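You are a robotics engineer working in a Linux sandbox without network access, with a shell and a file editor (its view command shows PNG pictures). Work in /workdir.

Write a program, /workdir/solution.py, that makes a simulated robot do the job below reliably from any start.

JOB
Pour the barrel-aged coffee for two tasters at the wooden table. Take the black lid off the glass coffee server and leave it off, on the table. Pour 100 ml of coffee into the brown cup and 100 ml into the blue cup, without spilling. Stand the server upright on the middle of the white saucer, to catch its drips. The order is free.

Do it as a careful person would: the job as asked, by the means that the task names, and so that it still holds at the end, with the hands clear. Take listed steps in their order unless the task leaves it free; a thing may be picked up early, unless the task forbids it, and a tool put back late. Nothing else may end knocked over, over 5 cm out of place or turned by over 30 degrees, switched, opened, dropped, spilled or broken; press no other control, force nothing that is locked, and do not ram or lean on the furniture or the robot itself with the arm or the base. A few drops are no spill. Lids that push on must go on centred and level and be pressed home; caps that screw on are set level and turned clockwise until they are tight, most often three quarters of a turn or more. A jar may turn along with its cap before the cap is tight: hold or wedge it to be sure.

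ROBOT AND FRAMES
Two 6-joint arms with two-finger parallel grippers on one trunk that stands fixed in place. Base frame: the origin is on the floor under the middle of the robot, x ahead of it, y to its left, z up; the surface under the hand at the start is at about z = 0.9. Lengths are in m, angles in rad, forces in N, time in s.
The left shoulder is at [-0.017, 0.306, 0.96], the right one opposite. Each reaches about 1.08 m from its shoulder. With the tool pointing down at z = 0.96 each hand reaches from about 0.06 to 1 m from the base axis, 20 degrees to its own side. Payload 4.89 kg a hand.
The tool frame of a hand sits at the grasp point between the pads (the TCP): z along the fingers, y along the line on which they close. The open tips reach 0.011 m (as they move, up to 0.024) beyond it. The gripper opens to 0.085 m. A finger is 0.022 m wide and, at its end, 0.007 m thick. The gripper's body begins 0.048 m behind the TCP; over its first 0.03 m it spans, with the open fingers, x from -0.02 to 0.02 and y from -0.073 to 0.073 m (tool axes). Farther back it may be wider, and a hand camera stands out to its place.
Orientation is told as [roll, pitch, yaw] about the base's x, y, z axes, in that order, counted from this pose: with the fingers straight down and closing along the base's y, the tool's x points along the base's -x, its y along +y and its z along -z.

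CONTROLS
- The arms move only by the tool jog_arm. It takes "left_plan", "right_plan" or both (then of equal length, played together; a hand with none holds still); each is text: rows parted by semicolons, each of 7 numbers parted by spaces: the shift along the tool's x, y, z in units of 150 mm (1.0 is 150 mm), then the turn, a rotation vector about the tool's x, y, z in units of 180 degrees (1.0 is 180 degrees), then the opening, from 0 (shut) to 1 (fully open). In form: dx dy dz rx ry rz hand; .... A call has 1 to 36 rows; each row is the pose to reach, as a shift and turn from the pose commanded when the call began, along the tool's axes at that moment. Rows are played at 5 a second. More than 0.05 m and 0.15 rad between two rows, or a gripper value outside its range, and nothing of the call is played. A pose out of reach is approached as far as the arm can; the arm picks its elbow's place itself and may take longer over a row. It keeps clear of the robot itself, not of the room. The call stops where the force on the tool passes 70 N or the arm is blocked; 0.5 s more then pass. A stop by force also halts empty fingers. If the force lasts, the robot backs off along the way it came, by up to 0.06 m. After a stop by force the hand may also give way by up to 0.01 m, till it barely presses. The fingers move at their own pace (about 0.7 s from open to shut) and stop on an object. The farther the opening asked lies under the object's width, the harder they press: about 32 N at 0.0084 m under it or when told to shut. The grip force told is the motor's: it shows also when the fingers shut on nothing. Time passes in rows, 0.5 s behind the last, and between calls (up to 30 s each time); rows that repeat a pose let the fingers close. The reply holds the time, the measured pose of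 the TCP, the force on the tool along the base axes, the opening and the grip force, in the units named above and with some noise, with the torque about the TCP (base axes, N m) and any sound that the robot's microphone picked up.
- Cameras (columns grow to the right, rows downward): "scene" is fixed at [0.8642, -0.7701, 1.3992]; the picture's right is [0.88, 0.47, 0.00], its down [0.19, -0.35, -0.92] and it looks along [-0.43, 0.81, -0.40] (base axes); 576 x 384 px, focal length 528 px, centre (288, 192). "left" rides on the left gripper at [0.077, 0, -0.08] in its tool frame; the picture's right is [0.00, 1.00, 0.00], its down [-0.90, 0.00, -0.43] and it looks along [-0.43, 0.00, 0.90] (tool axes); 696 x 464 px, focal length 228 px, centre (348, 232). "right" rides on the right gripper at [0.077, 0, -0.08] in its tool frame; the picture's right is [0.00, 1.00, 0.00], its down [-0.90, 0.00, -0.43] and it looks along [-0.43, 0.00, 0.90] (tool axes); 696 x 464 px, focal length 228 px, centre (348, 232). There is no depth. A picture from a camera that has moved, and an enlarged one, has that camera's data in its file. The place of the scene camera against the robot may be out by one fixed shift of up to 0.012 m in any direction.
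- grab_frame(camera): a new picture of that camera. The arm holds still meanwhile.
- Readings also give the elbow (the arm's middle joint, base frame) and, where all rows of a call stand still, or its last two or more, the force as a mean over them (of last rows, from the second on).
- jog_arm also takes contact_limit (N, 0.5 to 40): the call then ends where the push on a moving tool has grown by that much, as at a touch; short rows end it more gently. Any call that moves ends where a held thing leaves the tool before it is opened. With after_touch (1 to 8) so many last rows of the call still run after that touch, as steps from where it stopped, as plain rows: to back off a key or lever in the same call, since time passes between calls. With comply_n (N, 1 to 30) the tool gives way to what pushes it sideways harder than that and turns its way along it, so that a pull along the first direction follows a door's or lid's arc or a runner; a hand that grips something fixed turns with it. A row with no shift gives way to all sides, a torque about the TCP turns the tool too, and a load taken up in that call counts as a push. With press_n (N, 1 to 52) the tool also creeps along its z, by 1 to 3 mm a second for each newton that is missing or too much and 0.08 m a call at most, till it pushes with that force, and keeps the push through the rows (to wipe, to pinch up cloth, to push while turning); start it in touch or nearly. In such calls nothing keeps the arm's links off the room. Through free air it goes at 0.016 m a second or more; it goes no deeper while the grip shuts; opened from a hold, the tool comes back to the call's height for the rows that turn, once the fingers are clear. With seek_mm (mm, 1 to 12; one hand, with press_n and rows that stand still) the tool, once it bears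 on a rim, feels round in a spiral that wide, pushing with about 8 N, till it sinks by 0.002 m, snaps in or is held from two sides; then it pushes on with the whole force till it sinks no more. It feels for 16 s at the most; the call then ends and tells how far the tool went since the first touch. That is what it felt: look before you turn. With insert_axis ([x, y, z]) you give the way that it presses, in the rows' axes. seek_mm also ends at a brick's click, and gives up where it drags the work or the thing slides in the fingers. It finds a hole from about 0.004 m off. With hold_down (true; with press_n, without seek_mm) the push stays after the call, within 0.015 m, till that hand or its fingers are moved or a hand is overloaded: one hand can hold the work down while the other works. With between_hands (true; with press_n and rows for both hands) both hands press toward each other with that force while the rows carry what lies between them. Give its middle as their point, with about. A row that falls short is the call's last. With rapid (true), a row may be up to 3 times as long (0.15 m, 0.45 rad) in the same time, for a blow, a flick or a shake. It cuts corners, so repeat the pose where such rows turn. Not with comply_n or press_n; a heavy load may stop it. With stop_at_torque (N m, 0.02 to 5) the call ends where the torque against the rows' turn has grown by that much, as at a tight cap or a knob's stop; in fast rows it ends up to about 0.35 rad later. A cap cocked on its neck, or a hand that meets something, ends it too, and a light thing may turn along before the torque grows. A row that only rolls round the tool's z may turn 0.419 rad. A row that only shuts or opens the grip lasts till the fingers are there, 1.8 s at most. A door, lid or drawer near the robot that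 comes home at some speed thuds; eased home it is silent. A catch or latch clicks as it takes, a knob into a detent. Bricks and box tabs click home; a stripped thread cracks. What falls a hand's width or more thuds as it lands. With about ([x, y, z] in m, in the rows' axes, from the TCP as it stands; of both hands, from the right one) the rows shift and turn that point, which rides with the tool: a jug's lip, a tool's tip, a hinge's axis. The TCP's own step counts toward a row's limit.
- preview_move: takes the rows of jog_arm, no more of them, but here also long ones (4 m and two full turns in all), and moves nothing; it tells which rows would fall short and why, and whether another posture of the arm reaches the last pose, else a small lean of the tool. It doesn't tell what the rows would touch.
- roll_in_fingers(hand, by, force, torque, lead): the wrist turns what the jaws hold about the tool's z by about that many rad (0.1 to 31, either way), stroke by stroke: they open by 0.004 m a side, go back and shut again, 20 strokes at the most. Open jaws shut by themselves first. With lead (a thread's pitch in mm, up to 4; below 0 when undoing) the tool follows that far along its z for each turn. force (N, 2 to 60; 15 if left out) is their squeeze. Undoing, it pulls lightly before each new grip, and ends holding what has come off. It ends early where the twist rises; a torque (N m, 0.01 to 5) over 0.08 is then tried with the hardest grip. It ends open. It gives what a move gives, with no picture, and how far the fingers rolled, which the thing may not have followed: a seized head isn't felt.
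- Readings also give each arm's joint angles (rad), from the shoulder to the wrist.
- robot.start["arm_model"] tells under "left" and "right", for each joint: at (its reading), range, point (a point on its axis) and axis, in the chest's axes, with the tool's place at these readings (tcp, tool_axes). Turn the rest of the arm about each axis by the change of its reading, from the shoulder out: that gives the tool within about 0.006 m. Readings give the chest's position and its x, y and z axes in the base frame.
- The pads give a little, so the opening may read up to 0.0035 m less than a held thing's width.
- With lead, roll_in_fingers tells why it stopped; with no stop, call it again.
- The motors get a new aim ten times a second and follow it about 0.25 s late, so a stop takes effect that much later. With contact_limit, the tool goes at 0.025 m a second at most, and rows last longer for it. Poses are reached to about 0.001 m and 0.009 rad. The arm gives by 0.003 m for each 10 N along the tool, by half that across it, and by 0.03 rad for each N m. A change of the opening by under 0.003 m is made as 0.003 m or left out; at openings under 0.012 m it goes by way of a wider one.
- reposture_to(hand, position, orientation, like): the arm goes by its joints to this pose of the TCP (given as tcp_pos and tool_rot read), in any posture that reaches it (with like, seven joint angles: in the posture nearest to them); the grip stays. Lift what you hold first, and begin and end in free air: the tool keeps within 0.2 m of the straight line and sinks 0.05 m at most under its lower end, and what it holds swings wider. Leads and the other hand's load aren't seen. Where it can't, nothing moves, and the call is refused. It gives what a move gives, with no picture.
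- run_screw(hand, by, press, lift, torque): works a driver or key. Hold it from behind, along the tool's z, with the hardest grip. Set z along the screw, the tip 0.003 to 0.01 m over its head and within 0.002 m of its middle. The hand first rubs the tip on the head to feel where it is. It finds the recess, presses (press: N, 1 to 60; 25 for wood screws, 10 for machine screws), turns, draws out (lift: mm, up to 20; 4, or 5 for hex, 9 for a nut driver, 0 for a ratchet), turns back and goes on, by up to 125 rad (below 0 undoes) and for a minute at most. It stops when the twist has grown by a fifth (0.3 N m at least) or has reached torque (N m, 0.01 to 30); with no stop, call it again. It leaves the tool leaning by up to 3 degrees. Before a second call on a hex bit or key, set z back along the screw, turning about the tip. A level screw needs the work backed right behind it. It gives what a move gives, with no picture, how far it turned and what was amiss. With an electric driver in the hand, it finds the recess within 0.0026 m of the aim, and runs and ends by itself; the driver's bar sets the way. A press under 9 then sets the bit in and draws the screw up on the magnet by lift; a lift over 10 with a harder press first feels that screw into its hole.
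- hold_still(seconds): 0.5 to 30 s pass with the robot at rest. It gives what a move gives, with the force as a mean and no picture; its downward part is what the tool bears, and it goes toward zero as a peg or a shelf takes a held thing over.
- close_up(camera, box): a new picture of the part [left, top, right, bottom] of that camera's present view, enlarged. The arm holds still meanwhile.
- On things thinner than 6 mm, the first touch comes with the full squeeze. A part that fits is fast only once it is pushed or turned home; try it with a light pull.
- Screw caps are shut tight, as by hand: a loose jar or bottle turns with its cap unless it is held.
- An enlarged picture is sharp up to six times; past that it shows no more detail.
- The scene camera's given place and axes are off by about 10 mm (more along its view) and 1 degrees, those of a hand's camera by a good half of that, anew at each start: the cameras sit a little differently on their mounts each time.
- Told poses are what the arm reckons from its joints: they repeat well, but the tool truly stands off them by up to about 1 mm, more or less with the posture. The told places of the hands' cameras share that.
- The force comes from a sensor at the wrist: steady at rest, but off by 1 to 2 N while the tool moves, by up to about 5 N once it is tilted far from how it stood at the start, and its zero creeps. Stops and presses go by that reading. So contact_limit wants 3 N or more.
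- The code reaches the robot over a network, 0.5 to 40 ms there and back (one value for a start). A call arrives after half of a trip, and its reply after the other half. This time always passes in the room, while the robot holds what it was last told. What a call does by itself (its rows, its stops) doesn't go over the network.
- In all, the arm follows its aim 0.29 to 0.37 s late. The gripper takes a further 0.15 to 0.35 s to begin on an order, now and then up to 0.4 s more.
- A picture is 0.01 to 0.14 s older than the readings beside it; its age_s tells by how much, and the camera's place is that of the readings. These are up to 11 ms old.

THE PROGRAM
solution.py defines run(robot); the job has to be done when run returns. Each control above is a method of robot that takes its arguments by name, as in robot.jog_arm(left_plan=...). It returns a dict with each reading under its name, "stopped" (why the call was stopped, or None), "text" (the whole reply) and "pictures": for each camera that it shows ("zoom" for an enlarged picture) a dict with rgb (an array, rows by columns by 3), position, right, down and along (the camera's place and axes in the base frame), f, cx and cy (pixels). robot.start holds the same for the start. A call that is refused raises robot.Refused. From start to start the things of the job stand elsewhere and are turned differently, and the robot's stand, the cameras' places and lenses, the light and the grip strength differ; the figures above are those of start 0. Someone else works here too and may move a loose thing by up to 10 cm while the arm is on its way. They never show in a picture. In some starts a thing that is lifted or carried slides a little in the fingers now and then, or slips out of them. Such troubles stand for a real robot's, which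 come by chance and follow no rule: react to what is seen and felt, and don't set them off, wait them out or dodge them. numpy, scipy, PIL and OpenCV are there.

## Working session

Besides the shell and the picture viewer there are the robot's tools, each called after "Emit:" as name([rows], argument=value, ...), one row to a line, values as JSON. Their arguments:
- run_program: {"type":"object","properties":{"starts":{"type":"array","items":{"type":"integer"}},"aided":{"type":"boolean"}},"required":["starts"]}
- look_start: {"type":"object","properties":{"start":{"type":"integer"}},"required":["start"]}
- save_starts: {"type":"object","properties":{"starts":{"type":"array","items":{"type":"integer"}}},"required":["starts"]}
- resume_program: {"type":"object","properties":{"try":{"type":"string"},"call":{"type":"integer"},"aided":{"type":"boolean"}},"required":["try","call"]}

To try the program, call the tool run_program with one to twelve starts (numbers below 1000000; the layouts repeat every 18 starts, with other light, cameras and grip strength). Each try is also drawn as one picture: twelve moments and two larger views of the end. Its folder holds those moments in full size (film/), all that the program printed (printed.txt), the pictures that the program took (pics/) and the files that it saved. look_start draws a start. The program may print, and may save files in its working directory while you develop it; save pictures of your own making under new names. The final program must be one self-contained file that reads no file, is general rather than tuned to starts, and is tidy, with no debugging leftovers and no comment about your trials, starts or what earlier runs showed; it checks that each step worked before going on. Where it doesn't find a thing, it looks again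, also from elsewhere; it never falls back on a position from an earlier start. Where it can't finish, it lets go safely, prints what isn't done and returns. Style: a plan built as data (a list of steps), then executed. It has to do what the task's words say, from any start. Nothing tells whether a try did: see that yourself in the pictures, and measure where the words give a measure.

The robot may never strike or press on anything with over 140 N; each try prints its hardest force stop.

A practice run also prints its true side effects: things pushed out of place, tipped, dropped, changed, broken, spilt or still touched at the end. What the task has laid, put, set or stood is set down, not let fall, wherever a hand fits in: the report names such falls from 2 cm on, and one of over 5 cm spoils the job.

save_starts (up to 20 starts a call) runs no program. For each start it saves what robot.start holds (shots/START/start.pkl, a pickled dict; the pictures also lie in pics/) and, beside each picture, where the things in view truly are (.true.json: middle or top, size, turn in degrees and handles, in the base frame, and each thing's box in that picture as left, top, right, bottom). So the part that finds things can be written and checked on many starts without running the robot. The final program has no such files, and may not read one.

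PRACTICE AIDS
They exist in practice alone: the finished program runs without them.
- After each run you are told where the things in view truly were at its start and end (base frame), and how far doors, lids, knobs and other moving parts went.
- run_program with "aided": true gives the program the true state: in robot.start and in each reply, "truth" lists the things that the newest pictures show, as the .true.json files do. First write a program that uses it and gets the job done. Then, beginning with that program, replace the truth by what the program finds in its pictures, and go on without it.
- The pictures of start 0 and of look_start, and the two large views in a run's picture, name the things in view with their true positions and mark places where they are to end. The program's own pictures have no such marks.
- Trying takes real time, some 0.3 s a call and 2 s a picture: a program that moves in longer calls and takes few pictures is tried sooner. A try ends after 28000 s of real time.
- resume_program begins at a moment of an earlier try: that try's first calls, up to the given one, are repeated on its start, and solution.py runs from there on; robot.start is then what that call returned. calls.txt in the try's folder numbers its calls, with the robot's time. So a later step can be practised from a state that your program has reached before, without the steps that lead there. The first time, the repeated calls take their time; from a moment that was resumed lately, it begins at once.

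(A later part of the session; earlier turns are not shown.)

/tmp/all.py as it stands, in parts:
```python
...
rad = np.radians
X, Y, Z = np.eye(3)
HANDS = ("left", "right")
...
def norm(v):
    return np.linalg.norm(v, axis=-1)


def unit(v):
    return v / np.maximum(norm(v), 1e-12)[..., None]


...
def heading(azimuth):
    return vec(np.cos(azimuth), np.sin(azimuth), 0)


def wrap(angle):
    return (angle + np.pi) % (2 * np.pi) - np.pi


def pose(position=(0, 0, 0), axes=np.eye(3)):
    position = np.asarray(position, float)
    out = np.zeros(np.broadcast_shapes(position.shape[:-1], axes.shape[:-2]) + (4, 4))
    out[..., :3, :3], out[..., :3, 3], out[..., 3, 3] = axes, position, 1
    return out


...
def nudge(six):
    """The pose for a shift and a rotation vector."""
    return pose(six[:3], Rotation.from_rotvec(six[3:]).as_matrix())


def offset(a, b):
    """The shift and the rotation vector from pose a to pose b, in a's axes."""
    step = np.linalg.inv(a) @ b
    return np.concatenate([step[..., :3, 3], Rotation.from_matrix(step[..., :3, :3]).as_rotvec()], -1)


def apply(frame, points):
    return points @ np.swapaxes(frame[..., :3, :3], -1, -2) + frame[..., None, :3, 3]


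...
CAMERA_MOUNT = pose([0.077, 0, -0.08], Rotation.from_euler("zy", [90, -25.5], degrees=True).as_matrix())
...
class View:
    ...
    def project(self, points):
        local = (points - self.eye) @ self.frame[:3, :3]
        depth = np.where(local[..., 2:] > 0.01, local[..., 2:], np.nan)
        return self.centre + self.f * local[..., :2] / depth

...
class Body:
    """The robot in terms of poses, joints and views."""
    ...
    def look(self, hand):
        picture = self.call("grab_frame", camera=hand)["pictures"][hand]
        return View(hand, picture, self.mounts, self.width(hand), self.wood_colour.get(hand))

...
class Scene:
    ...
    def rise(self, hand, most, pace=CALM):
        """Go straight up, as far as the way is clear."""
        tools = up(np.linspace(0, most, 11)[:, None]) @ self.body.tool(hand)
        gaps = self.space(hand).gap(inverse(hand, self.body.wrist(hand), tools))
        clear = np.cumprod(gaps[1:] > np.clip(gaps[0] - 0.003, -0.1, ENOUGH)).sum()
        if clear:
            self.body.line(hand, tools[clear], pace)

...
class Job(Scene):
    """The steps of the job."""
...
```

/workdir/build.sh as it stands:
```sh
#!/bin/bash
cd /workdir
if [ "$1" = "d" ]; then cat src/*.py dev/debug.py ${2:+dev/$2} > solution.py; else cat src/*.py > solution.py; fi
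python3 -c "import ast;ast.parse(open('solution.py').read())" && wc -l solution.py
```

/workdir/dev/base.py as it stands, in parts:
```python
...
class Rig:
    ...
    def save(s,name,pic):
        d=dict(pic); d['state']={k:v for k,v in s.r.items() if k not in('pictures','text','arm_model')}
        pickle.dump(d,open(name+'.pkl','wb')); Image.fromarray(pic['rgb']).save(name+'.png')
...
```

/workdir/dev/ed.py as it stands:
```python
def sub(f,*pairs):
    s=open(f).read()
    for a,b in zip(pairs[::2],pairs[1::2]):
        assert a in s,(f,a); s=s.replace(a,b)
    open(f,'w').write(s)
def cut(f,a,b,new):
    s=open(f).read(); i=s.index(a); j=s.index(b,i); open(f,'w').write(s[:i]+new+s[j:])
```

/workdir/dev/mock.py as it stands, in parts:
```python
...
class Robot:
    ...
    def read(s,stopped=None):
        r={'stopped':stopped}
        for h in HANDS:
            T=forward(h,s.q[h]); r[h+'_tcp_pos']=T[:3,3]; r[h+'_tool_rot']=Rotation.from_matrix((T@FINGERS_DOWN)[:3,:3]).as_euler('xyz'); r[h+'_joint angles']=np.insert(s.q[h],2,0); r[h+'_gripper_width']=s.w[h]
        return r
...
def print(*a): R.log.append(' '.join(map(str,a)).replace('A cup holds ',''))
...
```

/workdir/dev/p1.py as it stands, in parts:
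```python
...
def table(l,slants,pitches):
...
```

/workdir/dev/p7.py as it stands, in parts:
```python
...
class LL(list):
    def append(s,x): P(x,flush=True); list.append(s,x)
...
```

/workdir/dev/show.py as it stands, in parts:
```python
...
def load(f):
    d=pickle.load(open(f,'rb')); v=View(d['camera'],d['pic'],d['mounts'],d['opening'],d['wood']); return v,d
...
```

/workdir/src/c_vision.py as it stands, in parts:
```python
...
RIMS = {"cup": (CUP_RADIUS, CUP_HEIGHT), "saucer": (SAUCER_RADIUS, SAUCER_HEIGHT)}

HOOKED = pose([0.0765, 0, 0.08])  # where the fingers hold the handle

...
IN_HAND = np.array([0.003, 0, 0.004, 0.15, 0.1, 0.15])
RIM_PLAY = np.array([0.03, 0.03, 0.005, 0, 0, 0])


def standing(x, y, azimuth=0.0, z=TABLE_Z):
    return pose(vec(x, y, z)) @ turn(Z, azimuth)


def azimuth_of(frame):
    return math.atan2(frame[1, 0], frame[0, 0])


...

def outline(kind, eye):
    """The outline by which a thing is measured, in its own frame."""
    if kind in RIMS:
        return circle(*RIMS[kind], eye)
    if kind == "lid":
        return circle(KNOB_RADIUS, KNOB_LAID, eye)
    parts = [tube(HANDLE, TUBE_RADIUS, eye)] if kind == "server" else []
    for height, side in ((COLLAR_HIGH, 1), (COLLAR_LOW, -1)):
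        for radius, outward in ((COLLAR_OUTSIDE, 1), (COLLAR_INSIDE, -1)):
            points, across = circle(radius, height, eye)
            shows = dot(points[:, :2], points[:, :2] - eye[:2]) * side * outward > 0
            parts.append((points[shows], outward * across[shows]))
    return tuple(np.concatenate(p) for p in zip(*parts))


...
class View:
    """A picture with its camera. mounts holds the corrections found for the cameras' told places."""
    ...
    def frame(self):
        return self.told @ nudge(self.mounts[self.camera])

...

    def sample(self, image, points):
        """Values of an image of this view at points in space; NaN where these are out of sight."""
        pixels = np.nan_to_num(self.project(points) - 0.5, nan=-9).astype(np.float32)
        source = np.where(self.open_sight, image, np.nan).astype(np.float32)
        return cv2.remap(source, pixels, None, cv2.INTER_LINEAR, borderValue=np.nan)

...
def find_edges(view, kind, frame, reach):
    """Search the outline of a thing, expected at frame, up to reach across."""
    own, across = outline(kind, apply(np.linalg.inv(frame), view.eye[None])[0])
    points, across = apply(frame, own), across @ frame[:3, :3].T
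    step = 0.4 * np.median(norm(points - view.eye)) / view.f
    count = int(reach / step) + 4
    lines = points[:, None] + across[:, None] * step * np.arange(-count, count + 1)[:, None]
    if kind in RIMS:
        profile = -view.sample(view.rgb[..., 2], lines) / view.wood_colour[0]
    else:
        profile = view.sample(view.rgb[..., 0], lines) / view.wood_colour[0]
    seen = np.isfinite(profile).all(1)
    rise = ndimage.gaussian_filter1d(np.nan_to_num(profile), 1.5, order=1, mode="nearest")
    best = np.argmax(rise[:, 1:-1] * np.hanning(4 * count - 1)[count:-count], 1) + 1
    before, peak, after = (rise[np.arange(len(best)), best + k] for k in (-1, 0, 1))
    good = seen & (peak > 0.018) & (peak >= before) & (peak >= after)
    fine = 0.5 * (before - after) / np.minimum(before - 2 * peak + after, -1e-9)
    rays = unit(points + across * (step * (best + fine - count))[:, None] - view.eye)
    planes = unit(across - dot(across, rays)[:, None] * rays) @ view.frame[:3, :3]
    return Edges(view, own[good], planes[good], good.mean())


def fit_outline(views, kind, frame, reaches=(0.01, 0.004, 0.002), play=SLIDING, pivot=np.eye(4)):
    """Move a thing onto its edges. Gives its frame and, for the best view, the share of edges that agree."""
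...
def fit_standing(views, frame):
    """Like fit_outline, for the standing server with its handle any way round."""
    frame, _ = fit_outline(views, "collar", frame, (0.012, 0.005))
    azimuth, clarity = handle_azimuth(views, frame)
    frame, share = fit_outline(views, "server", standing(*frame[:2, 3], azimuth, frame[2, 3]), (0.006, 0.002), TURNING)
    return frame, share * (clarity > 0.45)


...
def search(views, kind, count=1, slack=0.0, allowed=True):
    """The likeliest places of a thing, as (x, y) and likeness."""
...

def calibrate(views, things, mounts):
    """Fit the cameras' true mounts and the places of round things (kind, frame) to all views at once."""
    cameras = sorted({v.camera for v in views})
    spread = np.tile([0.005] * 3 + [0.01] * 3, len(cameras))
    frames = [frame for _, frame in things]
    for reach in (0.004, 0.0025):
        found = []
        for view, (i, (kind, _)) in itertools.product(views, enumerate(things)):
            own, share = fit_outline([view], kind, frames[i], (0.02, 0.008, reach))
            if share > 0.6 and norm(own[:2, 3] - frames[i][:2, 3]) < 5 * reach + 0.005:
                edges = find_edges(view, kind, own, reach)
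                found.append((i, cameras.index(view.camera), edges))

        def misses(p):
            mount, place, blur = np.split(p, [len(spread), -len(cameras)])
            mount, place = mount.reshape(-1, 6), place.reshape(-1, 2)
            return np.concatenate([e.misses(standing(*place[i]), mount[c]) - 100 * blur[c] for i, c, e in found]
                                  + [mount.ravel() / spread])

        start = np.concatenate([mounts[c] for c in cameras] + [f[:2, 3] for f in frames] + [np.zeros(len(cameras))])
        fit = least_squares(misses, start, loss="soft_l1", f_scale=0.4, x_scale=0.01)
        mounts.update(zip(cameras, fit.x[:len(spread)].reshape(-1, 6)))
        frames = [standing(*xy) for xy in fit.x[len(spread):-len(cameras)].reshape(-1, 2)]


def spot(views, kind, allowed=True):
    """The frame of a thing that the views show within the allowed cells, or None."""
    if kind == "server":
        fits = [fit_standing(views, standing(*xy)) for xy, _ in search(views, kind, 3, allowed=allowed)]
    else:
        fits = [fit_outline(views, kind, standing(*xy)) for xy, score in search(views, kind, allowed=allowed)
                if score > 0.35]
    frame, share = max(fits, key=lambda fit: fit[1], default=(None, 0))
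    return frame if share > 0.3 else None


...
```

View /workdir/dev/o.png

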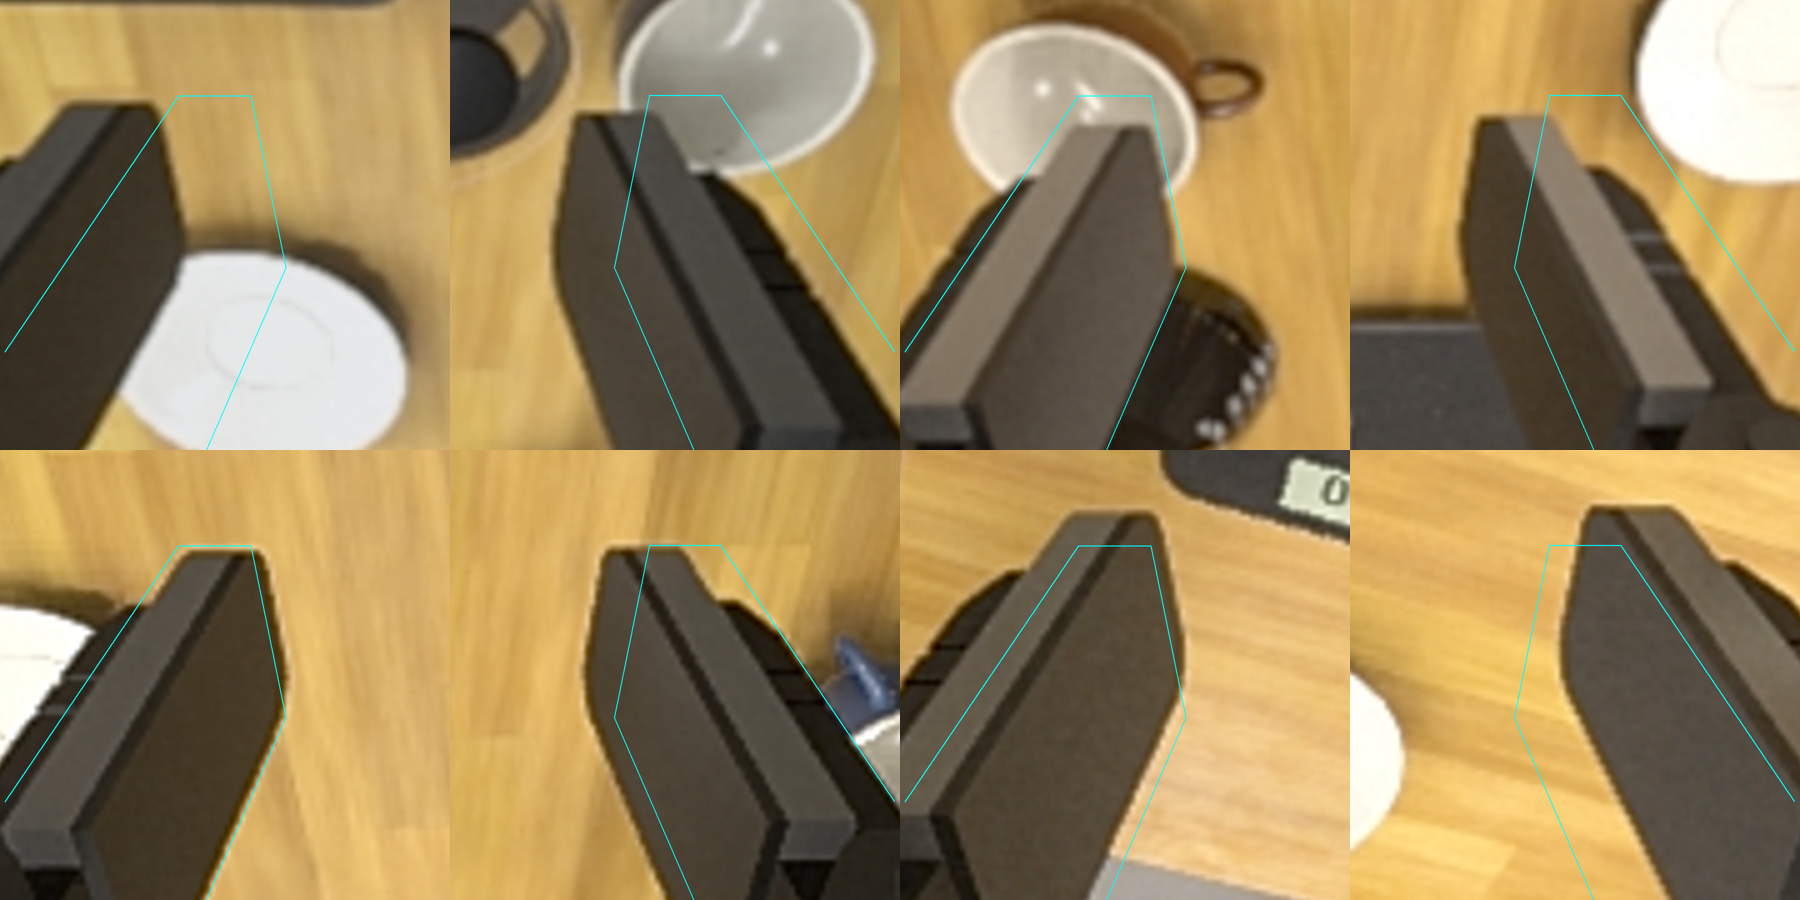

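```bash
cd /workdir; export OMP_NUM_THREADS=1 OPENBLAS_NUM_THREADS=1; cat > dev/f2.py <<'E'
exec(open('dev/show.py').read().split("if __name__")[0])
np.set_printoptions(precision=4)
for i in (0,1,5,18,25,29,47):
    st=pickle.load(open(f'shots/{i}/start.pkl','rb')); b=Body(type('R',(),{'start':st})())
    print(i,[offset(b.tool(h)@CAMERA_MOUNT,View(h,st['pictures'][h],{}).told) for h in HANDS],st['pictures']['left']['f'],st['pictures']['scene']['f'])
E
python3 dev/f2.py; cat > /tmp/e.py <<'E'
import sys; sys.path.insert(0,'dev')
from ed import *
f='src/c_vision.py'
sub(f,'''def outline(kind, eye):
    """The outline by which a thing is measured, in its own frame."""
''','''def finger_outline(eye):
    """The same for the pads of the open fingers, in the tool's frame."""
    points, across = [], []
    for side, (start, end) in itertools.product((1, -1), zip(PAD_CORNERS, PAD_CORNERS[1:])):
        line = np.linspace(start, end, 12)[2:-2] * (1, side, 1)
        points.append(line)
        across.append(side * unit(np.cross(line[1] - line[0], line - eye)))
    return np.concatenate(points), np.concatenate(across)


def outline(kind, eye):
    """The outline by which a thing is measured, in its own frame."""
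    if kind == "fingers":
        return finger_outline(eye)
''','''HOOKED = pose(''','''# Corners of an open finger's pad, along its outline in the hand's camera.
PAD_CORNERS = np.array([[0.011, 0.05, 0], [0.011, 0.05, 0.011], [0.011, 0.0425, 0.011], [-0.011, 0.0425, 0.011],
                        [-0.011, 0.0425, -0.024]])

HOOKED = pose(''','''RIM_PLAY = np.array([0.03, 0.03, 0.005, 0, 0, 0])
''','''RIM_PLAY = np.array([0.03, 0.03, 0.005, 0, 0, 0])
MOUNT_PLAY = np.array([0.005, 0.005, 0.005, 0.01, 0.01, 0.01])
''','''    def sample(self, image, points):
        """Values of an image of this view at points in space; NaN where these are out of sight."""
''','''    def sample(self, image, points, own_hand=False):
        """Values of an image of this view at points in space; NaN where these are out of sight."""
''','np.where(self.open_sight, image, np.nan)','np.where(self.open_sight | own_hand, image, np.nan)',
'''    if kind in RIMS:
        profile = -view.sample(view.rgb[..., 2], lines) / view.wood_colour[0]
    else:
        profile = view.sample(view.rgb[..., 0], lines) / view.wood_colour[0]
''','''    red, _, blue = np.moveaxis(view.rgb, -1, 0)
    image = red - blue if kind == "fingers" else -blue if kind in RIMS else red  # darker on the thing than round it
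    profile = view.sample(image, lines, kind == "fingers") / view.wood_colour[0]
''')
cut(f,'def calibrate','def spot','''def calibrate(views, things, mounts):
    """Fit the cameras' true mounts to their own open fingers and to round things (kind, frame) on the table."""
    fingers = []
    for view in views:
        tool = view.told @ np.linalg.inv(CAMERA_MOUNT)
        seen, share = fit_outline([view], "fingers", tool, (0.013, 0.008, 0.004, 0.002), MOUNT_PLAY)
        if share > 0.7:
            fingers.append((tool, find_edges(view, "fingers", seen, 0.002)))
    frames = [frame for _, frame in things]
    for reach in (0.004, 0.0025):
        rims = []
        for view, (i, (kind, _)) in itertools.product(views, enumerate(things)):
            seen, share = fit_outline([view], kind, frames[i], (0.02, 0.008, reach))
            if share > 0.6 and norm(seen[:2, 3] - frames[i][:2, 3]) < 5 * reach + 0.005:
                rims.append((i, find_edges(view, kind, seen, reach)))

        def misses(p):
            mount, blur = dict(zip(HANDS, p[:12].reshape(2, 6))), dict(zip(HANDS, 100 * p[12:14]))
            places = standing(*p[14:].reshape(-1, 2).T)
            return np.concatenate([e.misses(places[i], mount[e.view.camera]) - blur[e.view.camera] for i, e in rims]
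                                  + [e.misses(tool, mount[e.view.camera]) for tool, e in fingers]
                                  + [six / MOUNT_PLAY for six in mount.values()])

        start = np.concatenate([mounts[hand] for hand in HANDS] + [np.zeros(2)] + [f[:2, 3] for f in frames])
        fit = least_squares(misses, start, loss="soft_l1", f_scale=0.4, x_scale=0.01).x
        mounts.update(zip(HANDS, fit[:12].reshape(2, 6)))
        frames = standing(*fit[14:].reshape(-1, 2).T)


''')
E
python3 /tmp/e.py; cat > dev/f3.py <<'E'
exec(open('dev/show.py').read().split("if __name__")[0])
np.set_printoptions(precision=1)
import os
def truth(tr,name):
    for t in tr or []:
        if t['name']==name:
            a=rad(t['yaw']); return np.array(t['centre'][:2])+0.0113*heading(a)[:2], wrap(a+np.pi), t['foot_top_z'][0], t.get('tilt')
def cal(run):
    S=pickle.load(open(f'runs/{run}/survey1.pkl','rb')); m={h:np.zeros(6) for h in HANDS}; V=[View(c,p,m,op) for c,p,t,op in S]
    calibrate(V,[(kind, standing(*xy)) for kind, count in (("cup", 2), ("saucer", 1)) for xy, score in search(V, kind, count, 0.008) if score > 0.4],m)
    return m,V,S
if __name__=='__main__':
  M={}
  for run in sys.argv[1:]:
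    m,V,S=cal(run); M[run]=m
    sh=[fit_outline([v],'fingers',v.told@np.linalg.inv(CAMERA_MOUNT),(0.002,),MOUNT_PLAY*1e-3)[1] for v in V]
    E={h:[] for h in HANDS}; old=None
    for f in sorted(glob.glob(f'runs/{run}/v*_server.pkl')):
        d=pickle.load(open(f,'rb')); t=truth(d['truth'],'coffee server'); old=d['mounts']
        if t is None or t[2]>0.902 or d['opening']<0.08: continue
        v=View(d['camera'],d['pic'],m,d['opening'],d['wood']); fr,s=fit_standing([v],d['before']); R=(v.told@np.linalg.inv(CAMERA_MOUNT))[:2,:3]
        if s>0.2: E[d['camera']].append([norm(d['after'][:2,3]-t[0])*1000,norm(fr[:2,3]-t[0])*1000,*((fr[:2,3]-t[0])@R)[1:]*1000,np.degrees(wrap(azimuth_of(fr)-t[1])),s*10])
    print(run,'fs %.2f'%np.median(sh),*[f'{h[0]} {m[h]*1000} {np.mean(E[h],0) if E[h] else ""}' for h in HANDS],flush=True)
  pickle.dump(M,open('/tmp/mounts%d.pkl'%os.getpid(),'wb'))
E
python3 dev/f3.py 027_start11 027_start13 027_start14 027_start3 027_start5 027_start7 > /tmp/a.txt & python3 dev/f3.py 029_start20 029_start22 029_start24 029_start26 029_start28 029_start9; wait; cat /tmp/a.txt
```

```text
0 [array([ 0.0006, -0.0005,  0.0003,  0.0006,  0.0023,  0.0008]), array([-0.0015,  0.0002, -0.0008,  0.0009,  0.0027,  0.0018])] 228.4 527.5
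1 [array([ 0.0002, -0.0007,  0.0003,  0.0001, -0.0004,  0.0015]), array([-0.0013,  0.001 , -0.0001, -0.0007,  0.0015,  0.0004])] 228.4 527.5
5 [array([ 0.0001, -0.0004,  0.0002, -0.0014,  0.0001, -0.0008]), array([-0.0015,  0.    , -0.0005, -0.0004, -0.0009,  0.0002])] 228.4 514.3
18 [array([-0.0004,  0.0004,  0.0006,  0.001 , -0.0007, -0.0003]), array([ 0.0021,  0.0013, -0.0007,  0.0013, -0.0003, -0.001 ])] 228.4 527.5
25 [array([ 0.0003, -0.0003,  0.0003, -0.0006,  0.0004,  0.0001]), array([-0.0002, -0.0009, -0.0013,  0.0004,  0.001 ,  0.0003])] 228.4 488.7
29 [array([ 0.0006, -0.0011,  0.0007,  0.0006,  0.0002,  0.0004]), array([-0.0002, -0.0011, -0.0015,  0.0011, -0.0006,  0.0001])] 228.4 503.7
47 [array([-0.0006,  0.0001,  0.0003,  0.0014,  0.0006,  0.0008]), array([ 0.0011,  0.0008, -0.0003,  0.0007,  0.001 ,  0.0007])] 228.4 441.9
029_start20 fs 0.00 l [-0.4  6.2 -5.4  7.5 -1.6 -4.8] [0.6 0.6 0.6 0.  0.4 6.3] r [ -9.1  -1.6   3.7   7.   -5.1 -12.7] [ 1.8  1.8  1.3  1.1 -0.5  6.3]
029_start22 fs 0.00 l [ 1.1 -4.   5.9  4.8 -6.6 -8. ]  r [  5.2  -2.2   3.1  -2.1   7.6 -16.9] [ 7.5  7.5 -1.3  6.9  0.8  3.8]
029_start24 fs 0.00 l [ 0.1 -2.   2.9 -6.1 -0.6  4.1]  r [-0.1 -3.3 -6.9  2.8 -3.   4.9] [ 2.5  2.5 -0.   2.1 -0.3  5.8]
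029_start26 fs 0.00 l [-3.7  2.1  5.7  2.8  2.3 -3.3]  r [  1.2  -1.8 -13.7 -11.6   4.4  -8.6] [ 3.   3.   0.7  2.9 -0.5  4.8]
029_start28 fs 0.00 l [ 2.1 -2.1 -9.7  0.8  9.4  9.8]  r [  3.2   2.1   5.8  -4.4 -10.4   2.2] [ 0.7  0.8 -0.3  0.6  0.8  6.1]
029_start9 fs 0.00 l [-2.3  1.6  2.5 -4.7 -3.5 10.8]  r [ 6.2  4.3  3.2 -6.7 -2.1  2. ] [3.1 3.1 1.  2.8 0.1 6.7]
027_start11 fs 0.00 l [ 3.9 -5.3 -3.3 -4.2  4.5 -4.1] [ 2.8  2.8 -0.6  2.1  0.2  4.4] r [-0.8  1.4  1.7  3.9  1.9 -5.1] [ 2.2  2.2  0.   1.9 -0.1  5.6]
027_start13 fs 0.00 l [-2.   3.4 -6.9 -3.8 -3.1 12.5] [ 0.7  0.7  0.3 -0.2 -0.1  6.8] r [ 0.1 -0.5 -3.6  1.8  3.2 -6.3] [ 1.9  1.9  0.8  1.6 -0.6  5.2]
027_start14 fs 0.01 l [-1.2 -2.6  4.4 -3.7  2.7  6.7] [ 1.7  1.7 -1.3  0.8 -0.3  5.9] r [ -0.7  -2.8  -3.7   8.1 -12.3   7.2] [ 0.6  0.6  0.5  0.1 -0.2  5.3]
027_start3 fs 0.00 l [-5.8  0.1 -2.8  2.5 -8.4  2.9]  r [ 1.2  0.1 -6.9  2.9  3.1  6.8] [ 2.9  2.9 -1.2  2.2 -0.2  5.8]
027_start5 fs 0.00 l [-0.5  8.4 -0.4  4.9  4.8 -0.4] [ 0.5  0.5  0.2 -0.4 -0.2  5.3] r [-0.2  1.7  7.1  0.   9.1  6.6] 
027_start7 fs 0.00 l [-1.5  7.1  6.1  2.9 -6.3  9. ] [ 1.7  1.7 -1.6  0.2 -0.8  6.1] r [-0.3 -3.9 -6.2  7.8 -1.2  2.1] [ 3.4  3.4  0.6  3.  -0.1  7.2]
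```

```bash
cd /workdir; export OMP_NUM_THREADS=1 OPENBLAS_NUM_THREADS=1; sed -i 's/across.append(side \* unit(np.cross(line\[1\] - line\[0\], line - eye)))/across.append(side * unit(np.cross(line - eye, line[1] - line[0])))/' src/c_vision.py
python3 dev/f3.py 027_start11 027_start13 027_start14 027_start3 027_start5 027_start7 > /tmp/a.txt & python3 dev/f3.py 029_start20 029_start22 029_start24 029_start26 029_start28 029_start9; wait; cat /tmp/a.txt
cat > dev/y31.py <<'E'

def run(robot):
    j = Job(robot); b = j.body; np.set_printoptions(precision=2)
    for k in range(3):
        for h in HANDS:
            v = b.look(h); print(h, offset(b.tool(h) @ CAMERA_MOUNT, v.told) * 1000, end=' ')
            b.line(h, b.tool(h) @ nudge(np.array([0.05, 0, -0.02, 0.2, 0.1, 0.6])))
        print()
E
./build.sh d y31.py
```

```text
029_start20 fs 0.58 l [-0.6  3.7 -4.3  2.9 -1.2 -4.2] [0.6 2.2 0.3 2.1 0.2 6.3] r [ -9.8  -4.9   2.6  -1.8  -3.6 -11.2] [ 1.8  4.   1.6  3.4 -0.1  4.2]
029_start22 fs 0.12 l [ 1.1 -4.   5.9  4.8 -6.6 -8. ]  r [  5.2  -2.2   3.1  -2.1   7.6 -16.9] [ 7.5  7.5 -1.3  6.9  0.8  3.8]
029_start24 fs 0.43 l [  2.2  -4.3   3.8 -10.7  -4.6   1.8]  r [ 0.2 -5.1 -6.3 -0.8 -3.4  4.5] [ 2.5  3.8  0.3  3.4 -0.2  5.5]
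029_start26 fs 0.51 l [-3.7 -0.1  7.4 -2.1  1.8 -2.8]  r [  0.7  -3.6 -12.5 -14.1   5.5  -6.8] [ 3.   4.9  0.4  4.8 -0.8  5. ]
029_start28 fs 0.43 l [ 3.1 -4.5 -9.  -3.9  7.6 10.1]  r [  2.9   0.8   5.5  -7.1 -10.    2.8] [ 0.7  1.8 -0.4  1.6  0.9  5.8]
029_start9 fs 0.16 l [-2.3  1.6  2.5 -4.7 -3.5 10.8]  r [ 6.2  4.3  3.2 -6.7 -2.1  2. ] [3.1 3.1 1.  2.8 0.1 6.7]
027_start11 fs 0.31 l [ 3.6 -5.7 -3.2 -4.8  4.9 -4.3] [ 2.8  3.3 -0.8  2.4  0.1  4.4] r [-1.6  0.4  2.5  2.1  3.1 -5. ] [ 2.2  3.2 -0.4  3.  -0.2  5.7]
027_start13 fs 0.62 l [-2.4  0.9 -4.6 -8.5 -2.8 12.7] [ 0.7  1.7  0.1  1.5 -0.2  7.1] r [ 0.2 -2.  -2.  -0.5  3.4 -5.5] [ 1.9  3.5  0.9  3.3 -0.7  5.3]
027_start14 fs 0.38 l [-0.8 -4.8  5.9 -7.3  1.6  5.3] [ 1.7  3.  -1.1  2.5 -0.1  5.7] r [ -0.1  -5.8  -2.7   2.2 -12.7   7.5] [ 0.6  3.1  1.   2.9 -0.4  4.9]
027_start3 fs 0.48 l [-6.1 -2.3 -1.9 -1.8 -8.5  2.9]  r [ 1.6 -1.2 -6.7  0.6  2.5  7.3] [ 2.9  3.9 -1.1  3.3 -0.1  5.6]
027_start5 fs 0.20 l [-0.5  8.4 -0.4  4.9  4.8 -0.4] [ 0.5  0.5  0.2 -0.4 -0.2  5.3] r [-0.2  1.7  7.1  0.   9.1  6.6] 
027_start7 fs 0.23 l [-1.4  7.2  6.   3.  -6.3  8.8] [ 1.7  1.7 -1.6  0.2 -0.8  6.2] r [-0.5 -5.2 -6.3  5.1 -0.9  2.1] [ 3.4  4.6  0.4  4.3 -0.1  6.3]
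1594 solution.py
```

Emit:
run_program(starts=[18], aided=true)

```text
start 18: the program ran to its end; ended at 20 s after 18 calls; force stops 0; side effects: none; picture: runs/030_start18/film.png
truly, at the start (base frame, m): coffee server middle [0.525, -0.284, 0.96], turned 171.0 degrees; coffee cup middle [0.335, -0.238, 0.929], turned 143.0 degrees; coffee cup middle [0.36, 0.107, 0.929], turned -69.0 degrees; saucer middle [0.718, 0.096, 0.91], turned -116.0 degrees; server lid middle [0.514, -0.282, 1.017], turned 171.0 degrees; coffee bag middle [0.508, 0.242, 0.992], turned 71.0 degrees
truly, at the end (base frame, m): coffee server middle [0.525, -0.284, 0.96], turned 171.0 degrees; coffee cup middle [0.335, -0.238, 0.929], turned 143.0 degrees; coffee cup middle [0.36, 0.107, 0.929], turned -69.0 degrees; saucer middle [0.718, 0.096, 0.91], turned -116.0 degrees; server lid middle [0.514, -0.282, 1.017], turned 171.0 degrees; coffee bag middle [0.508, 0.242, 0.992], turned 71.0 degrees
left [-0.4   0.24  0.67  1.71 -0.52 -0.49] right [ 2.11  1.27 -0.67  1.26 -0.17 -1.02] 
left [-0.25  0.69  0.85  1.34  0.73  0.23] right [ 1.51 -0.1  -1.31 -0.66 -0.33 -0.12] 
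left [ 0.21  0.41  0.66  0.84  0.2  -0.26] right [ 0.82 -0.79 -1.83 -0.47  0.28 -0.61]
```

```bash
cd /workdir; export OMP_NUM_THREADS=1; cat > dev/f1.py <<'E'
exec(open('dev/show.py').read().split("if __name__")[0])
ims=[]
for f,k in [('029_start22',7),('029_start9',1),('027_start5',6),('027_start7',2)]:
    S=pickle.load(open(f'runs/{f}/survey1.pkl','rb')); cam,pic,truth,op=S[k]
    v=View(cam,pic,{h:np.zeros(6) for h in HANDS},op); tool=v.told@np.linalg.inv(CAMERA_MOUNT)
    seen,share=fit_outline([v], "fingers", tool, (0.013, 0.008, 0.004, 0.002), MOUNT_PLAY); e=find_edges(v,'fingers',seen,0.002); print(share,e.share,offset(tool,seen)*1000); print(e.misses(seen).round(1))
    K=10; im=Image.fromarray(np.clip(1.5*(v.rgb[...,0]-v.rgb[...,2]),0,255).astype(np.uint8)).convert('RGB').resize((696*K,464*K),Image.BICUBIC); D=ImageDraw.Draw(im)
    for s in (1,-1): D.line([tuple(u) for u in v.project(apply(seen,PAD_CORNERS*[1,s,1]))*K],fill='cyan',width=2)
    ims.append(im.crop([2100,2550,3000,3450]).resize((350,350))); ims.append(im.crop([3960,2550,4860,3450]).resize((350,350)))
M=Image.new('RGB',(1400,700))
for j,im in enumerate(ims): M.paste(im,((j%4)*350,(j//4)*350))
M.save('dev/o.png')
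E
python3 dev/f1.py
```

```text
0.578125 0.75 [  1.66  -8.4   -3.52  -6.87 -15.28   8.47]
[-0.3 -0.1 -0.2 -0.2 -0.1 -0.1 -0.1 -0.1 -0.   0.   0.1  0.1  0.4  0.5 -0.9 -0.3 -0.5 -0.7 -0.7 -0.5  0.1  1.4  1.5 -0.8 -0.3 -0.1 -0.1 -0.2  0.1  0.2  0.1  0.2  0.2  0.3  0.4  0.6 -1.1 -1.1 -1.1
 -1.2 -1.  -1.1 -0.8 -0.2  1.2  1.2  1.3  1.1]
0.5625 0.6875 [  1.63   2.07  -3.38 -30.19 -21.06 -26.66]
[-1.8 -0.3  0.1  0.   0.   0.1  0.   0.1  0.  -0.1  0.  -0.1  0.   0.1 -0.5  1.7  1.5  3.1 -0.   0.2  0.1  0.1 -0.  -0.2  0.1  0.   0.1  0.1  0.2  0.3  0.4  0.4 -0.7 -0.7 -0.7 -0.4  1.5  1.3  1.1
  0.8  0.7  0.5  0.2  0. ]
0.53125 0.75 [  4.29  -1.47  -7.2    2.2  -51.6  -10.73]
[ 0.1  0.  -0.2 -0.   0.   2.   1.6  0.1 -0.  -0.2 -0.3 -0.4 -0.6 -0.5 -0.1  1.2  1.2  1.1 -1.2 -0.3  0.1  0.1 -0.  -0.  -0.1 -0.2 -0.3  0.1  0.1  0.2  0.2  0.3  0.3  0.2 -1.1 -1.1 -1.1 -1.2 -1.2
 -1.2 -0.1  1.2  1.2  0.8  0.8  0.4  0.4  0. ]
0.625 0.90625 [  6.43   2.45  -3.01  10.94 -33.36   0.37]
[-0.1  0.3  0.2  0.1  0.  -0.  -0.  -0.1  0.1  0.1  0.1  0.1  0.1  0.2  0.1  0.2 -1.2 -1.1 -1.1 -1.3 -1.2 -1.3 -0.8 -0.3  1.3  1.2  1.1  1.   0.8  0.5  0.3  0.2 -0.4 -0.1 -0.1 -0.1 -0.2 -0.1 -0.1
 -0.1  0.   0.   0.1  0.1  0.1  0.2  0.1 -0.9 -0.9 -1.1 -1.1 -0.9 -0.4  1.5  1.7  1.6  1.6  1.4]
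```

View /workdir/dev/o.png

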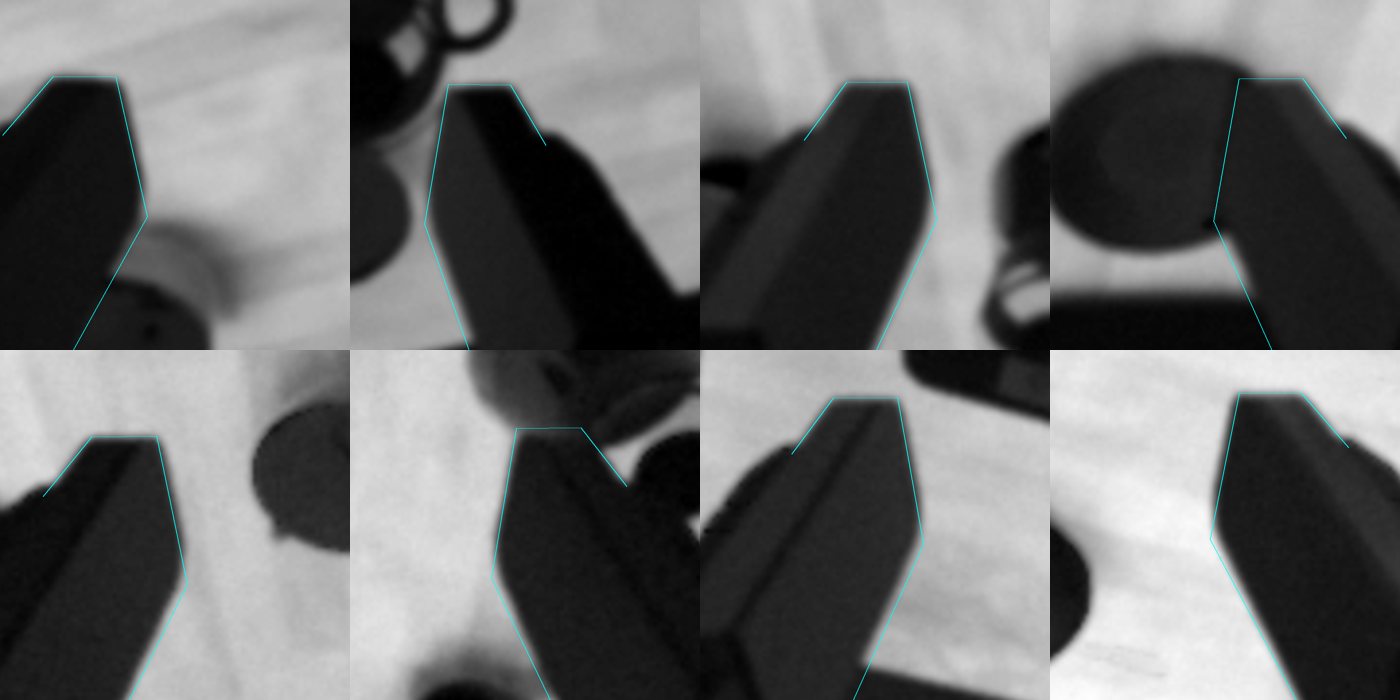

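```bash
cd /workdir; export OMP_NUM_THREADS=1 OPENBLAS_NUM_THREADS=1; cat > dev/f4.py <<'E'
exec(open('dev/f3.py').read().split("if __name__=='__main__':\n  M")[0])
import copy
np.set_printoptions(precision=2)
runs='017_start0 017_start1 017_start2 017_start4 020_start17 016_start12 027_start11 027_start13 027_start14 027_start3 027_start5 027_start7 029_start20 029_start22 029_start24 029_start26 029_start28 029_start9'.split()
data=[]
for run in runs:
    S=pickle.load(open(f'runs/{run}/survey1.pkl','rb')); m={h:np.zeros(6) for h in HANDS}; V=[View(s[0],s[1],m,s[3] if len(s)>3 else 0.085) for s in S]
    T={}
    for s in S:
        for t in s[2] or []:
            k='cup' if t['name'].endswith('cup') else 'saucer' if t['name']=='saucer' else None
            if k: T[tuple(t['centre'])]=(k,standing(*(np.array(t['centre'][:2])+(0.013 if k=='cup' else 0)*heading(rad(t['yaw']))[:2])))
    for h in HANDS:
        W=[v for v in V if v.camera==h]; c=copy.copy(W[0]); st=np.array([v.rgb for v in W]); c.rgb=np.take_along_axis(st,(st[...,:1]-st[...,2:]).argmax(0)[None],0)[0]
        tool=c.told@np.linalg.inv(CAMERA_MOUNT); seen,share=fit_outline([c], "fingers", tool, (0.013, 0.008, 0.004, 0.002), MOUNT_PLAY); e=find_edges(c,'fingers',seen,0.003)
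        rims=[]
        for v in W:
            for k,f in T.values():
                s_,sh=fit_outline([v],k,f,(0.02,0.008,0.0025))
                if sh>0.6: rims.append((f,find_edges(v,k,s_,0.0025)))
        if e.share==1: data.append((tool,e,rims))
        else: print(run,h,e.share,share)
print(len(data))
def corners(p): return np.array([[p[0],p[1]+p[7],0],[p[0],p[1],p[2]],[p[0],p[3],p[2]],[p[4],p[3]+p[8],p[2]],[p[5],p[3]+p[8]+p[6],-0.024]])
def pts(C): return np.concatenate([np.linspace(a,b,12)[2:-2]*(1,s,1) for s in (1,-1) for a,b in zip(C,C[1:])])
p0=np.array([0.011,0.05,0.011,0.0425,-0.011,-0.011,0,0,0])
def res(x):
    p=p0+x[:9]/1000; P=pts(corners(p)); R=[x[:9]*np.array([.3,.3,.3,.3,.3,.3,9,9,9])]
    for (tool,e,rims),y in zip(data,x[9:].reshape(-1,7)):
        mt=y[:6]*MOUNT_PLAY; e.points=P; R+=[2*e.misses(tool,mt),y[:6]]+[r.misses(f,mt)-y[6] for f,r in rims]
    return np.concatenate(R)
from scipy.sparse import lil_matrix
n=9+7*len(data); Sp=lil_matrix((len(res(np.zeros(n))),n)); Sp[:9,:9]=1; r=9
for k,(tool,e,rims) in enumerate(data):
    L=64+6+sum(len(x.points) for _,x in rims); Sp[r:r+64,:9]=1; Sp[r:r+L,9+7*k:16+7*k]=1; r+=L
x=least_squares(res,np.zeros(n),jac_sparsity=Sp,loss='soft_l1',f_scale=0.4,max_nfev=40).x
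print(corners(p0+x[:9]/1000)*1000); Y=x[9:].reshape(-1,7); print((Y[:,:6]*MOUNT_PLAY*1000).mean(0),(Y[:,:6]*MOUNT_PLAY*1000).std(0),Y[:,6].mean())
F=np.array([e.misses(tool,y[:6]*MOUNT_PLAY) for (tool,e,_),y in zip(data,Y)]); print(F.mean(0).reshape(8,8)); print(F.std(0).mean())
E
python3 dev/f4.py
```

```text
017_start0 left 0.96875 0.78125
017_start0 right 0.9375 0.734375
017_start1 left 0.921875 0.828125
017_start1 right 0.984375 0.84375
017_start2 left 0.875 0.765625
017_start2 right 0.9375 0.796875
017_start4 left 0.9375 0.78125
017_start4 right 0.9375 0.703125
020_start17 left 0.9375 0.75
020_start17 right 0.984375 0.734375
016_start12 left 0.953125 0.8125
016_start12 right 0.96875 0.828125
027_start11 left 0.96875 0.8125
027_start11 right 0.96875 0.765625
027_start13 left 0.9375 0.859375
027_start13 right 0.9375 0.828125
027_start14 left 0.9375 0.671875
027_start14 right 0.953125 0.75
027_start3 left 0.953125 0.75
027_start3 right 0.96875 0.859375
027_start5 left 0.953125 0.75
027_start5 right 0.9375 0.765625
027_start7 left 0.9375 0.734375
027_start7 right 0.96875 0.703125
029_start20 left 0.953125 0.8125
029_start20 right 0.90625 0.78125
029_start22 left 0.9375 0.71875
029_start22 right 0.90625 0.765625
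029_start24 left 0.875 0.78125
029_start24 right 0.9375 0.796875
029_start26 left 0.984375 0.828125
029_start26 right 0.921875 0.828125
029_start28 left 0.953125 0.78125
029_start28 right 0.953125 0.734375
029_start9 left 0.953125 0.734375
029_start9 right 0.953125 0.78125
0
[[ 11.   50.    0. ]
 [ 11.   50.   11. ]
 [ 11.   42.5  11. ]
 [-11.   42.5  11. ]
 [-11.   42.5 -24. ]]
[nan nan nan nan nan nan] [nan nan nan nan nan nan] nan/workdir/dev/f4.py:37: RuntimeWarning: Mean of empty slice.
  print(corners(p0+x[:9]/1000)*1000); Y=x[9:].reshape(-1,7); print((Y[:,:6]*MOUNT_PLAY*1000).mean(0),(Y[:,:6]*MOUNT_PLAY*1000).std(0),Y[:,6].mean())
numpy/_core/_methods.py:136: RuntimeWarning: invalid value encountered in divide
  ret = um.true_divide(
numpy/_core/_methods.py:222: RuntimeWarning: Degrees of freedom <= 0 for slice
  ret = _var(a, axis=axis, dtype=dtype, out=out, ddof=ddof,
numpy/_core/_methods.py:180: RuntimeWarning: invalid value encountered in divide
  arrmean = um.true_divide(arrmean, div, out=arrmean,
numpy/_core/_methods.py:211: RuntimeWarning: invalid value encountered in divide
  ret = um.true_divide(
numpy/_core/_methods.py:144: RuntimeWarning: invalid value encountered in scalar divide
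  ret = ret.dtype.type(ret / rcount)
/workdir/dev/f4.py:38: RuntimeWarning: Mean of empty slice.
  F=np.array([e.misses(tool,y[:6]*MOUNT_PLAY) for (tool,e,_),y in zip(data,Y)]); print(F.mean(0).reshape(8,8)); print(F.std(0).mean())
Traceback (most recent call last):
  File "/workdir/dev/f4.py", line 38, in <module>
    F=np.array([e.misses(tool,y[:6]*MOUNT_PLAY) for (tool,e,_),y in zip(data,Y)]); print(F.mean(0).reshape(8,8)); print(F.std(0).mean())
                                                                                         ~~~~~~~~~~~~~~~~~^^^^^
ValueError: cannot reshape array of size 1 into shape (8,8)
```

```bash
cd /workdir; export OMP_NUM_THREADS=1 OPENBLAS_NUM_THREADS=1; python3 - <<'E'
import sys; sys.path.insert(0,'dev')
from ed import *
sub('src/c_vision.py','''PAD_CORNERS = np.array([[0.011, 0.05, 0], [0.011, 0.05, 0.011], [0.011, 0.0425, 0.011], [-0.011, 0.0425, 0.011],
                        [-0.011, 0.0425, -0.024]])''','''PAD_CORNERS = np.array([[0.011, 0.05, 0.011], [0.011, 0.0425, 0.011], [-0.01, 0.0425, 0.011], [-0.01, 0.0425, -0.02]])''')
sub('dev/f4.py','[[p[0],p[1]+p[7],0],[p[0],p[1],p[2]]','[[p[0],p[1],p[2]]','p[6],-0.024]','p[6],-0.02]','r+64','r+48','L=64','L=48','reshape(8,8)','reshape(6,8)','[.3,.3,.3,.3,.3,.3,9,9,9]','[9,9,.3,.3,.3,.3,9,9,.3]')
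E
python3 dev/f4.py 2>&1 | tail -22
```

```text
029_start22 right 0.9166666666666666 0.7916666666666666
029_start24 left 0.9375 0.6875
029_start24 right 0.9583333333333334 0.6666666666666667
029_start26 left 0.9166666666666666 0.8333333333333333
029_start26 right 0.9583333333333334 0.7916666666666666
029_start28 left 0.9791666666666666 0.6875
029_start28 right 0.9791666666666666 0.875
029_start9 left 0.9375 0.8125
029_start9 right 0.9791666666666666 0.875
3
[[ 10.99  50.     8.07]
 [ 10.99  41.2    8.07]
 [ -8.15  41.48   8.07]
 [ -8.26  41.48 -20.  ]]
[-0.81  3.63  2.27  1.36 -4.92 -1.46] [0.87 1.59 1.23 2.15 6.77 6.76] -0.22113189471161665
[[ 0.02  0.07  0.08  0.09  0.09  0.1   0.07  0.  ]
 [ 0.08  0.06 -0.01 -0.02 -0.13 -0.19 -0.07  0.44]
 [ 0.03  0.02  0.01  0.06 -0.01  0.08  0.02  0.06]
 [-0.1  -0.07 -0.12 -0.2  -0.17 -0.01  0.06  0.06]
 [ 0.04  0.06  0.05 -0.09 -0.11 -0.17 -0.05  0.37]
 [ 0.01 -0.07 -0.03  0.02 -0.05  0.02 -0.01 -0.05]]
0.07325522528513806
```

```bash
cd /workdir; export OMP_NUM_THREADS=1 OPENBLAS_NUM_THREADS=1; python3 - <<'E'
import sys; sys.path.insert(0,'dev')
from ed import *
sub('src/c_vision.py','''    best = np.argmax(rise[:, 1:-1] * np.hanning(4 * count - 1)[count:-count], 1) + 1
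    before, peak, after = (rise[np.arange(len(best)), best + k] for k in (-1, 0, 1))
    good = seen & (peak > 0.018) & (peak >= before) & (peak >= after)
''','''    peaks = np.where(rise[:, 1:-1] >= np.maximum(rise[:, :-2], rise[:, 2:]), rise[:, 1:-1], 0)
    best = np.argmax(peaks * np.hanning(4 * count - 1)[count:-count], 1) + 1
    before, peak, after = (rise[np.arange(len(best)), best + k] for k in (-1, 0, 1))
    good = seen & (peaks[np.arange(len(best)), best - 1] > 0.018)
''')
E
python3 dev/f4.py 2>&1 | tail -22
```

```text
017_start4 right 0.9375 0.8333333333333333
029_start22 right 0.9583333333333334 0.8333333333333334
34
[[  8.66  50.    10.46]
 [  8.66  42.41  10.46]
 [-10.95  42.68  10.46]
 [-11.02  42.69 -20.  ]]
[ 0.36  0.75 -0.75  0.79  0.7  -0.51] [3.43 3.4  5.18 5.09 6.47 6.91] -0.2681112549210084
[[-0.07 -0.07 -0.09 -0.06 -0.02  0.02  0.02  0.05]
 [ 0.05  0.   -0.05 -0.1  -0.15 -0.19 -0.08  0.36]
 [ 0.    0.02  0.   -0.    0.01  0.03 -0.06  0.01]
 [-0.05 -0.05 -0.06 -0.02  0.01  0.06  0.08  0.12]
 [ 0.03 -0.01 -0.04 -0.09 -0.17 -0.19 -0.12  0.32]
 [-0.06 -0.06 -0.07 -0.02 -0.07 -0.06 -0.06 -0.07]]
0.29870483687243937
```

```bash
cd /workdir; export OMP_NUM_THREADS=1 OPENBLAS_NUM_THREADS=1; cat >> dev/f4.py <<'E'
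U,s,Vt=np.linalg.svd(F-F.mean(0),full_matrices=False); print(s[:6]); print(Vt[0].reshape(6,8)); print(Vt[1].reshape(6,8)); print(np.c_[U[:,0]*s[0],Y[:,6]].T)
E
python3 dev/f4.py 2>&1 | tail -17
```

```text
[10.46  4.64  2.92  2.33  1.8   1.32]
[[0.07 0.07 0.07 0.08 0.09 0.09 0.09 0.09]
 [0.18 0.17 0.18 0.17 0.17 0.17 0.17 0.18]
 [0.08 0.11 0.09 0.08 0.08 0.08 0.08 0.08]
 [0.01 0.02 0.02 0.01 0.02 0.01 0.01 0.  ]
 [0.22 0.21 0.22 0.22 0.22 0.23 0.22 0.22]
 [0.16 0.17 0.18 0.18 0.19 0.19 0.19 0.19]]
[[ 0.27  0.26  0.24  0.22  0.22  0.2   0.2   0.18]
 [ 0.16  0.15  0.14  0.14  0.11  0.09  0.09  0.11]
 [-0.04 -0.07 -0.06 -0.06 -0.06 -0.07 -0.09 -0.07]
 [-0.19 -0.18 -0.18 -0.19 -0.19 -0.19 -0.2  -0.19]
 [-0.16 -0.15 -0.14 -0.14 -0.12 -0.13 -0.11 -0.09]
 [-0.02 -0.01 -0.   -0.02 -0.04 -0.   -0.02 -0.01]]
[[ 1.15 -2.68  4.35 -0.23  2.19 -3.62  1.13  0.97 -2.86  0.03 -3.11  0.46  0.33  0.49  1.23  0.31 -0.25  0.29 -0.39  0.76  0.39  0.22 -0.12  1.11 -0.47  0.82  0.65 -0.49  0.75  0.65  1.16 -2.17
   2.1  -5.15]
 [-0.24 -0.16 -0.43 -0.26 -0.39 -0.25 -0.28 -0.12 -0.21 -0.15 -0.29 -0.32 -0.3  -0.18 -0.26 -0.14 -0.27 -0.19 -0.24 -0.34 -0.25 -0.23 -0.3  -0.33 -0.4  -0.24 -0.24 -0.28 -0.34 -0.35 -0.31 -0.26
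  -0.44 -0.16]]
```

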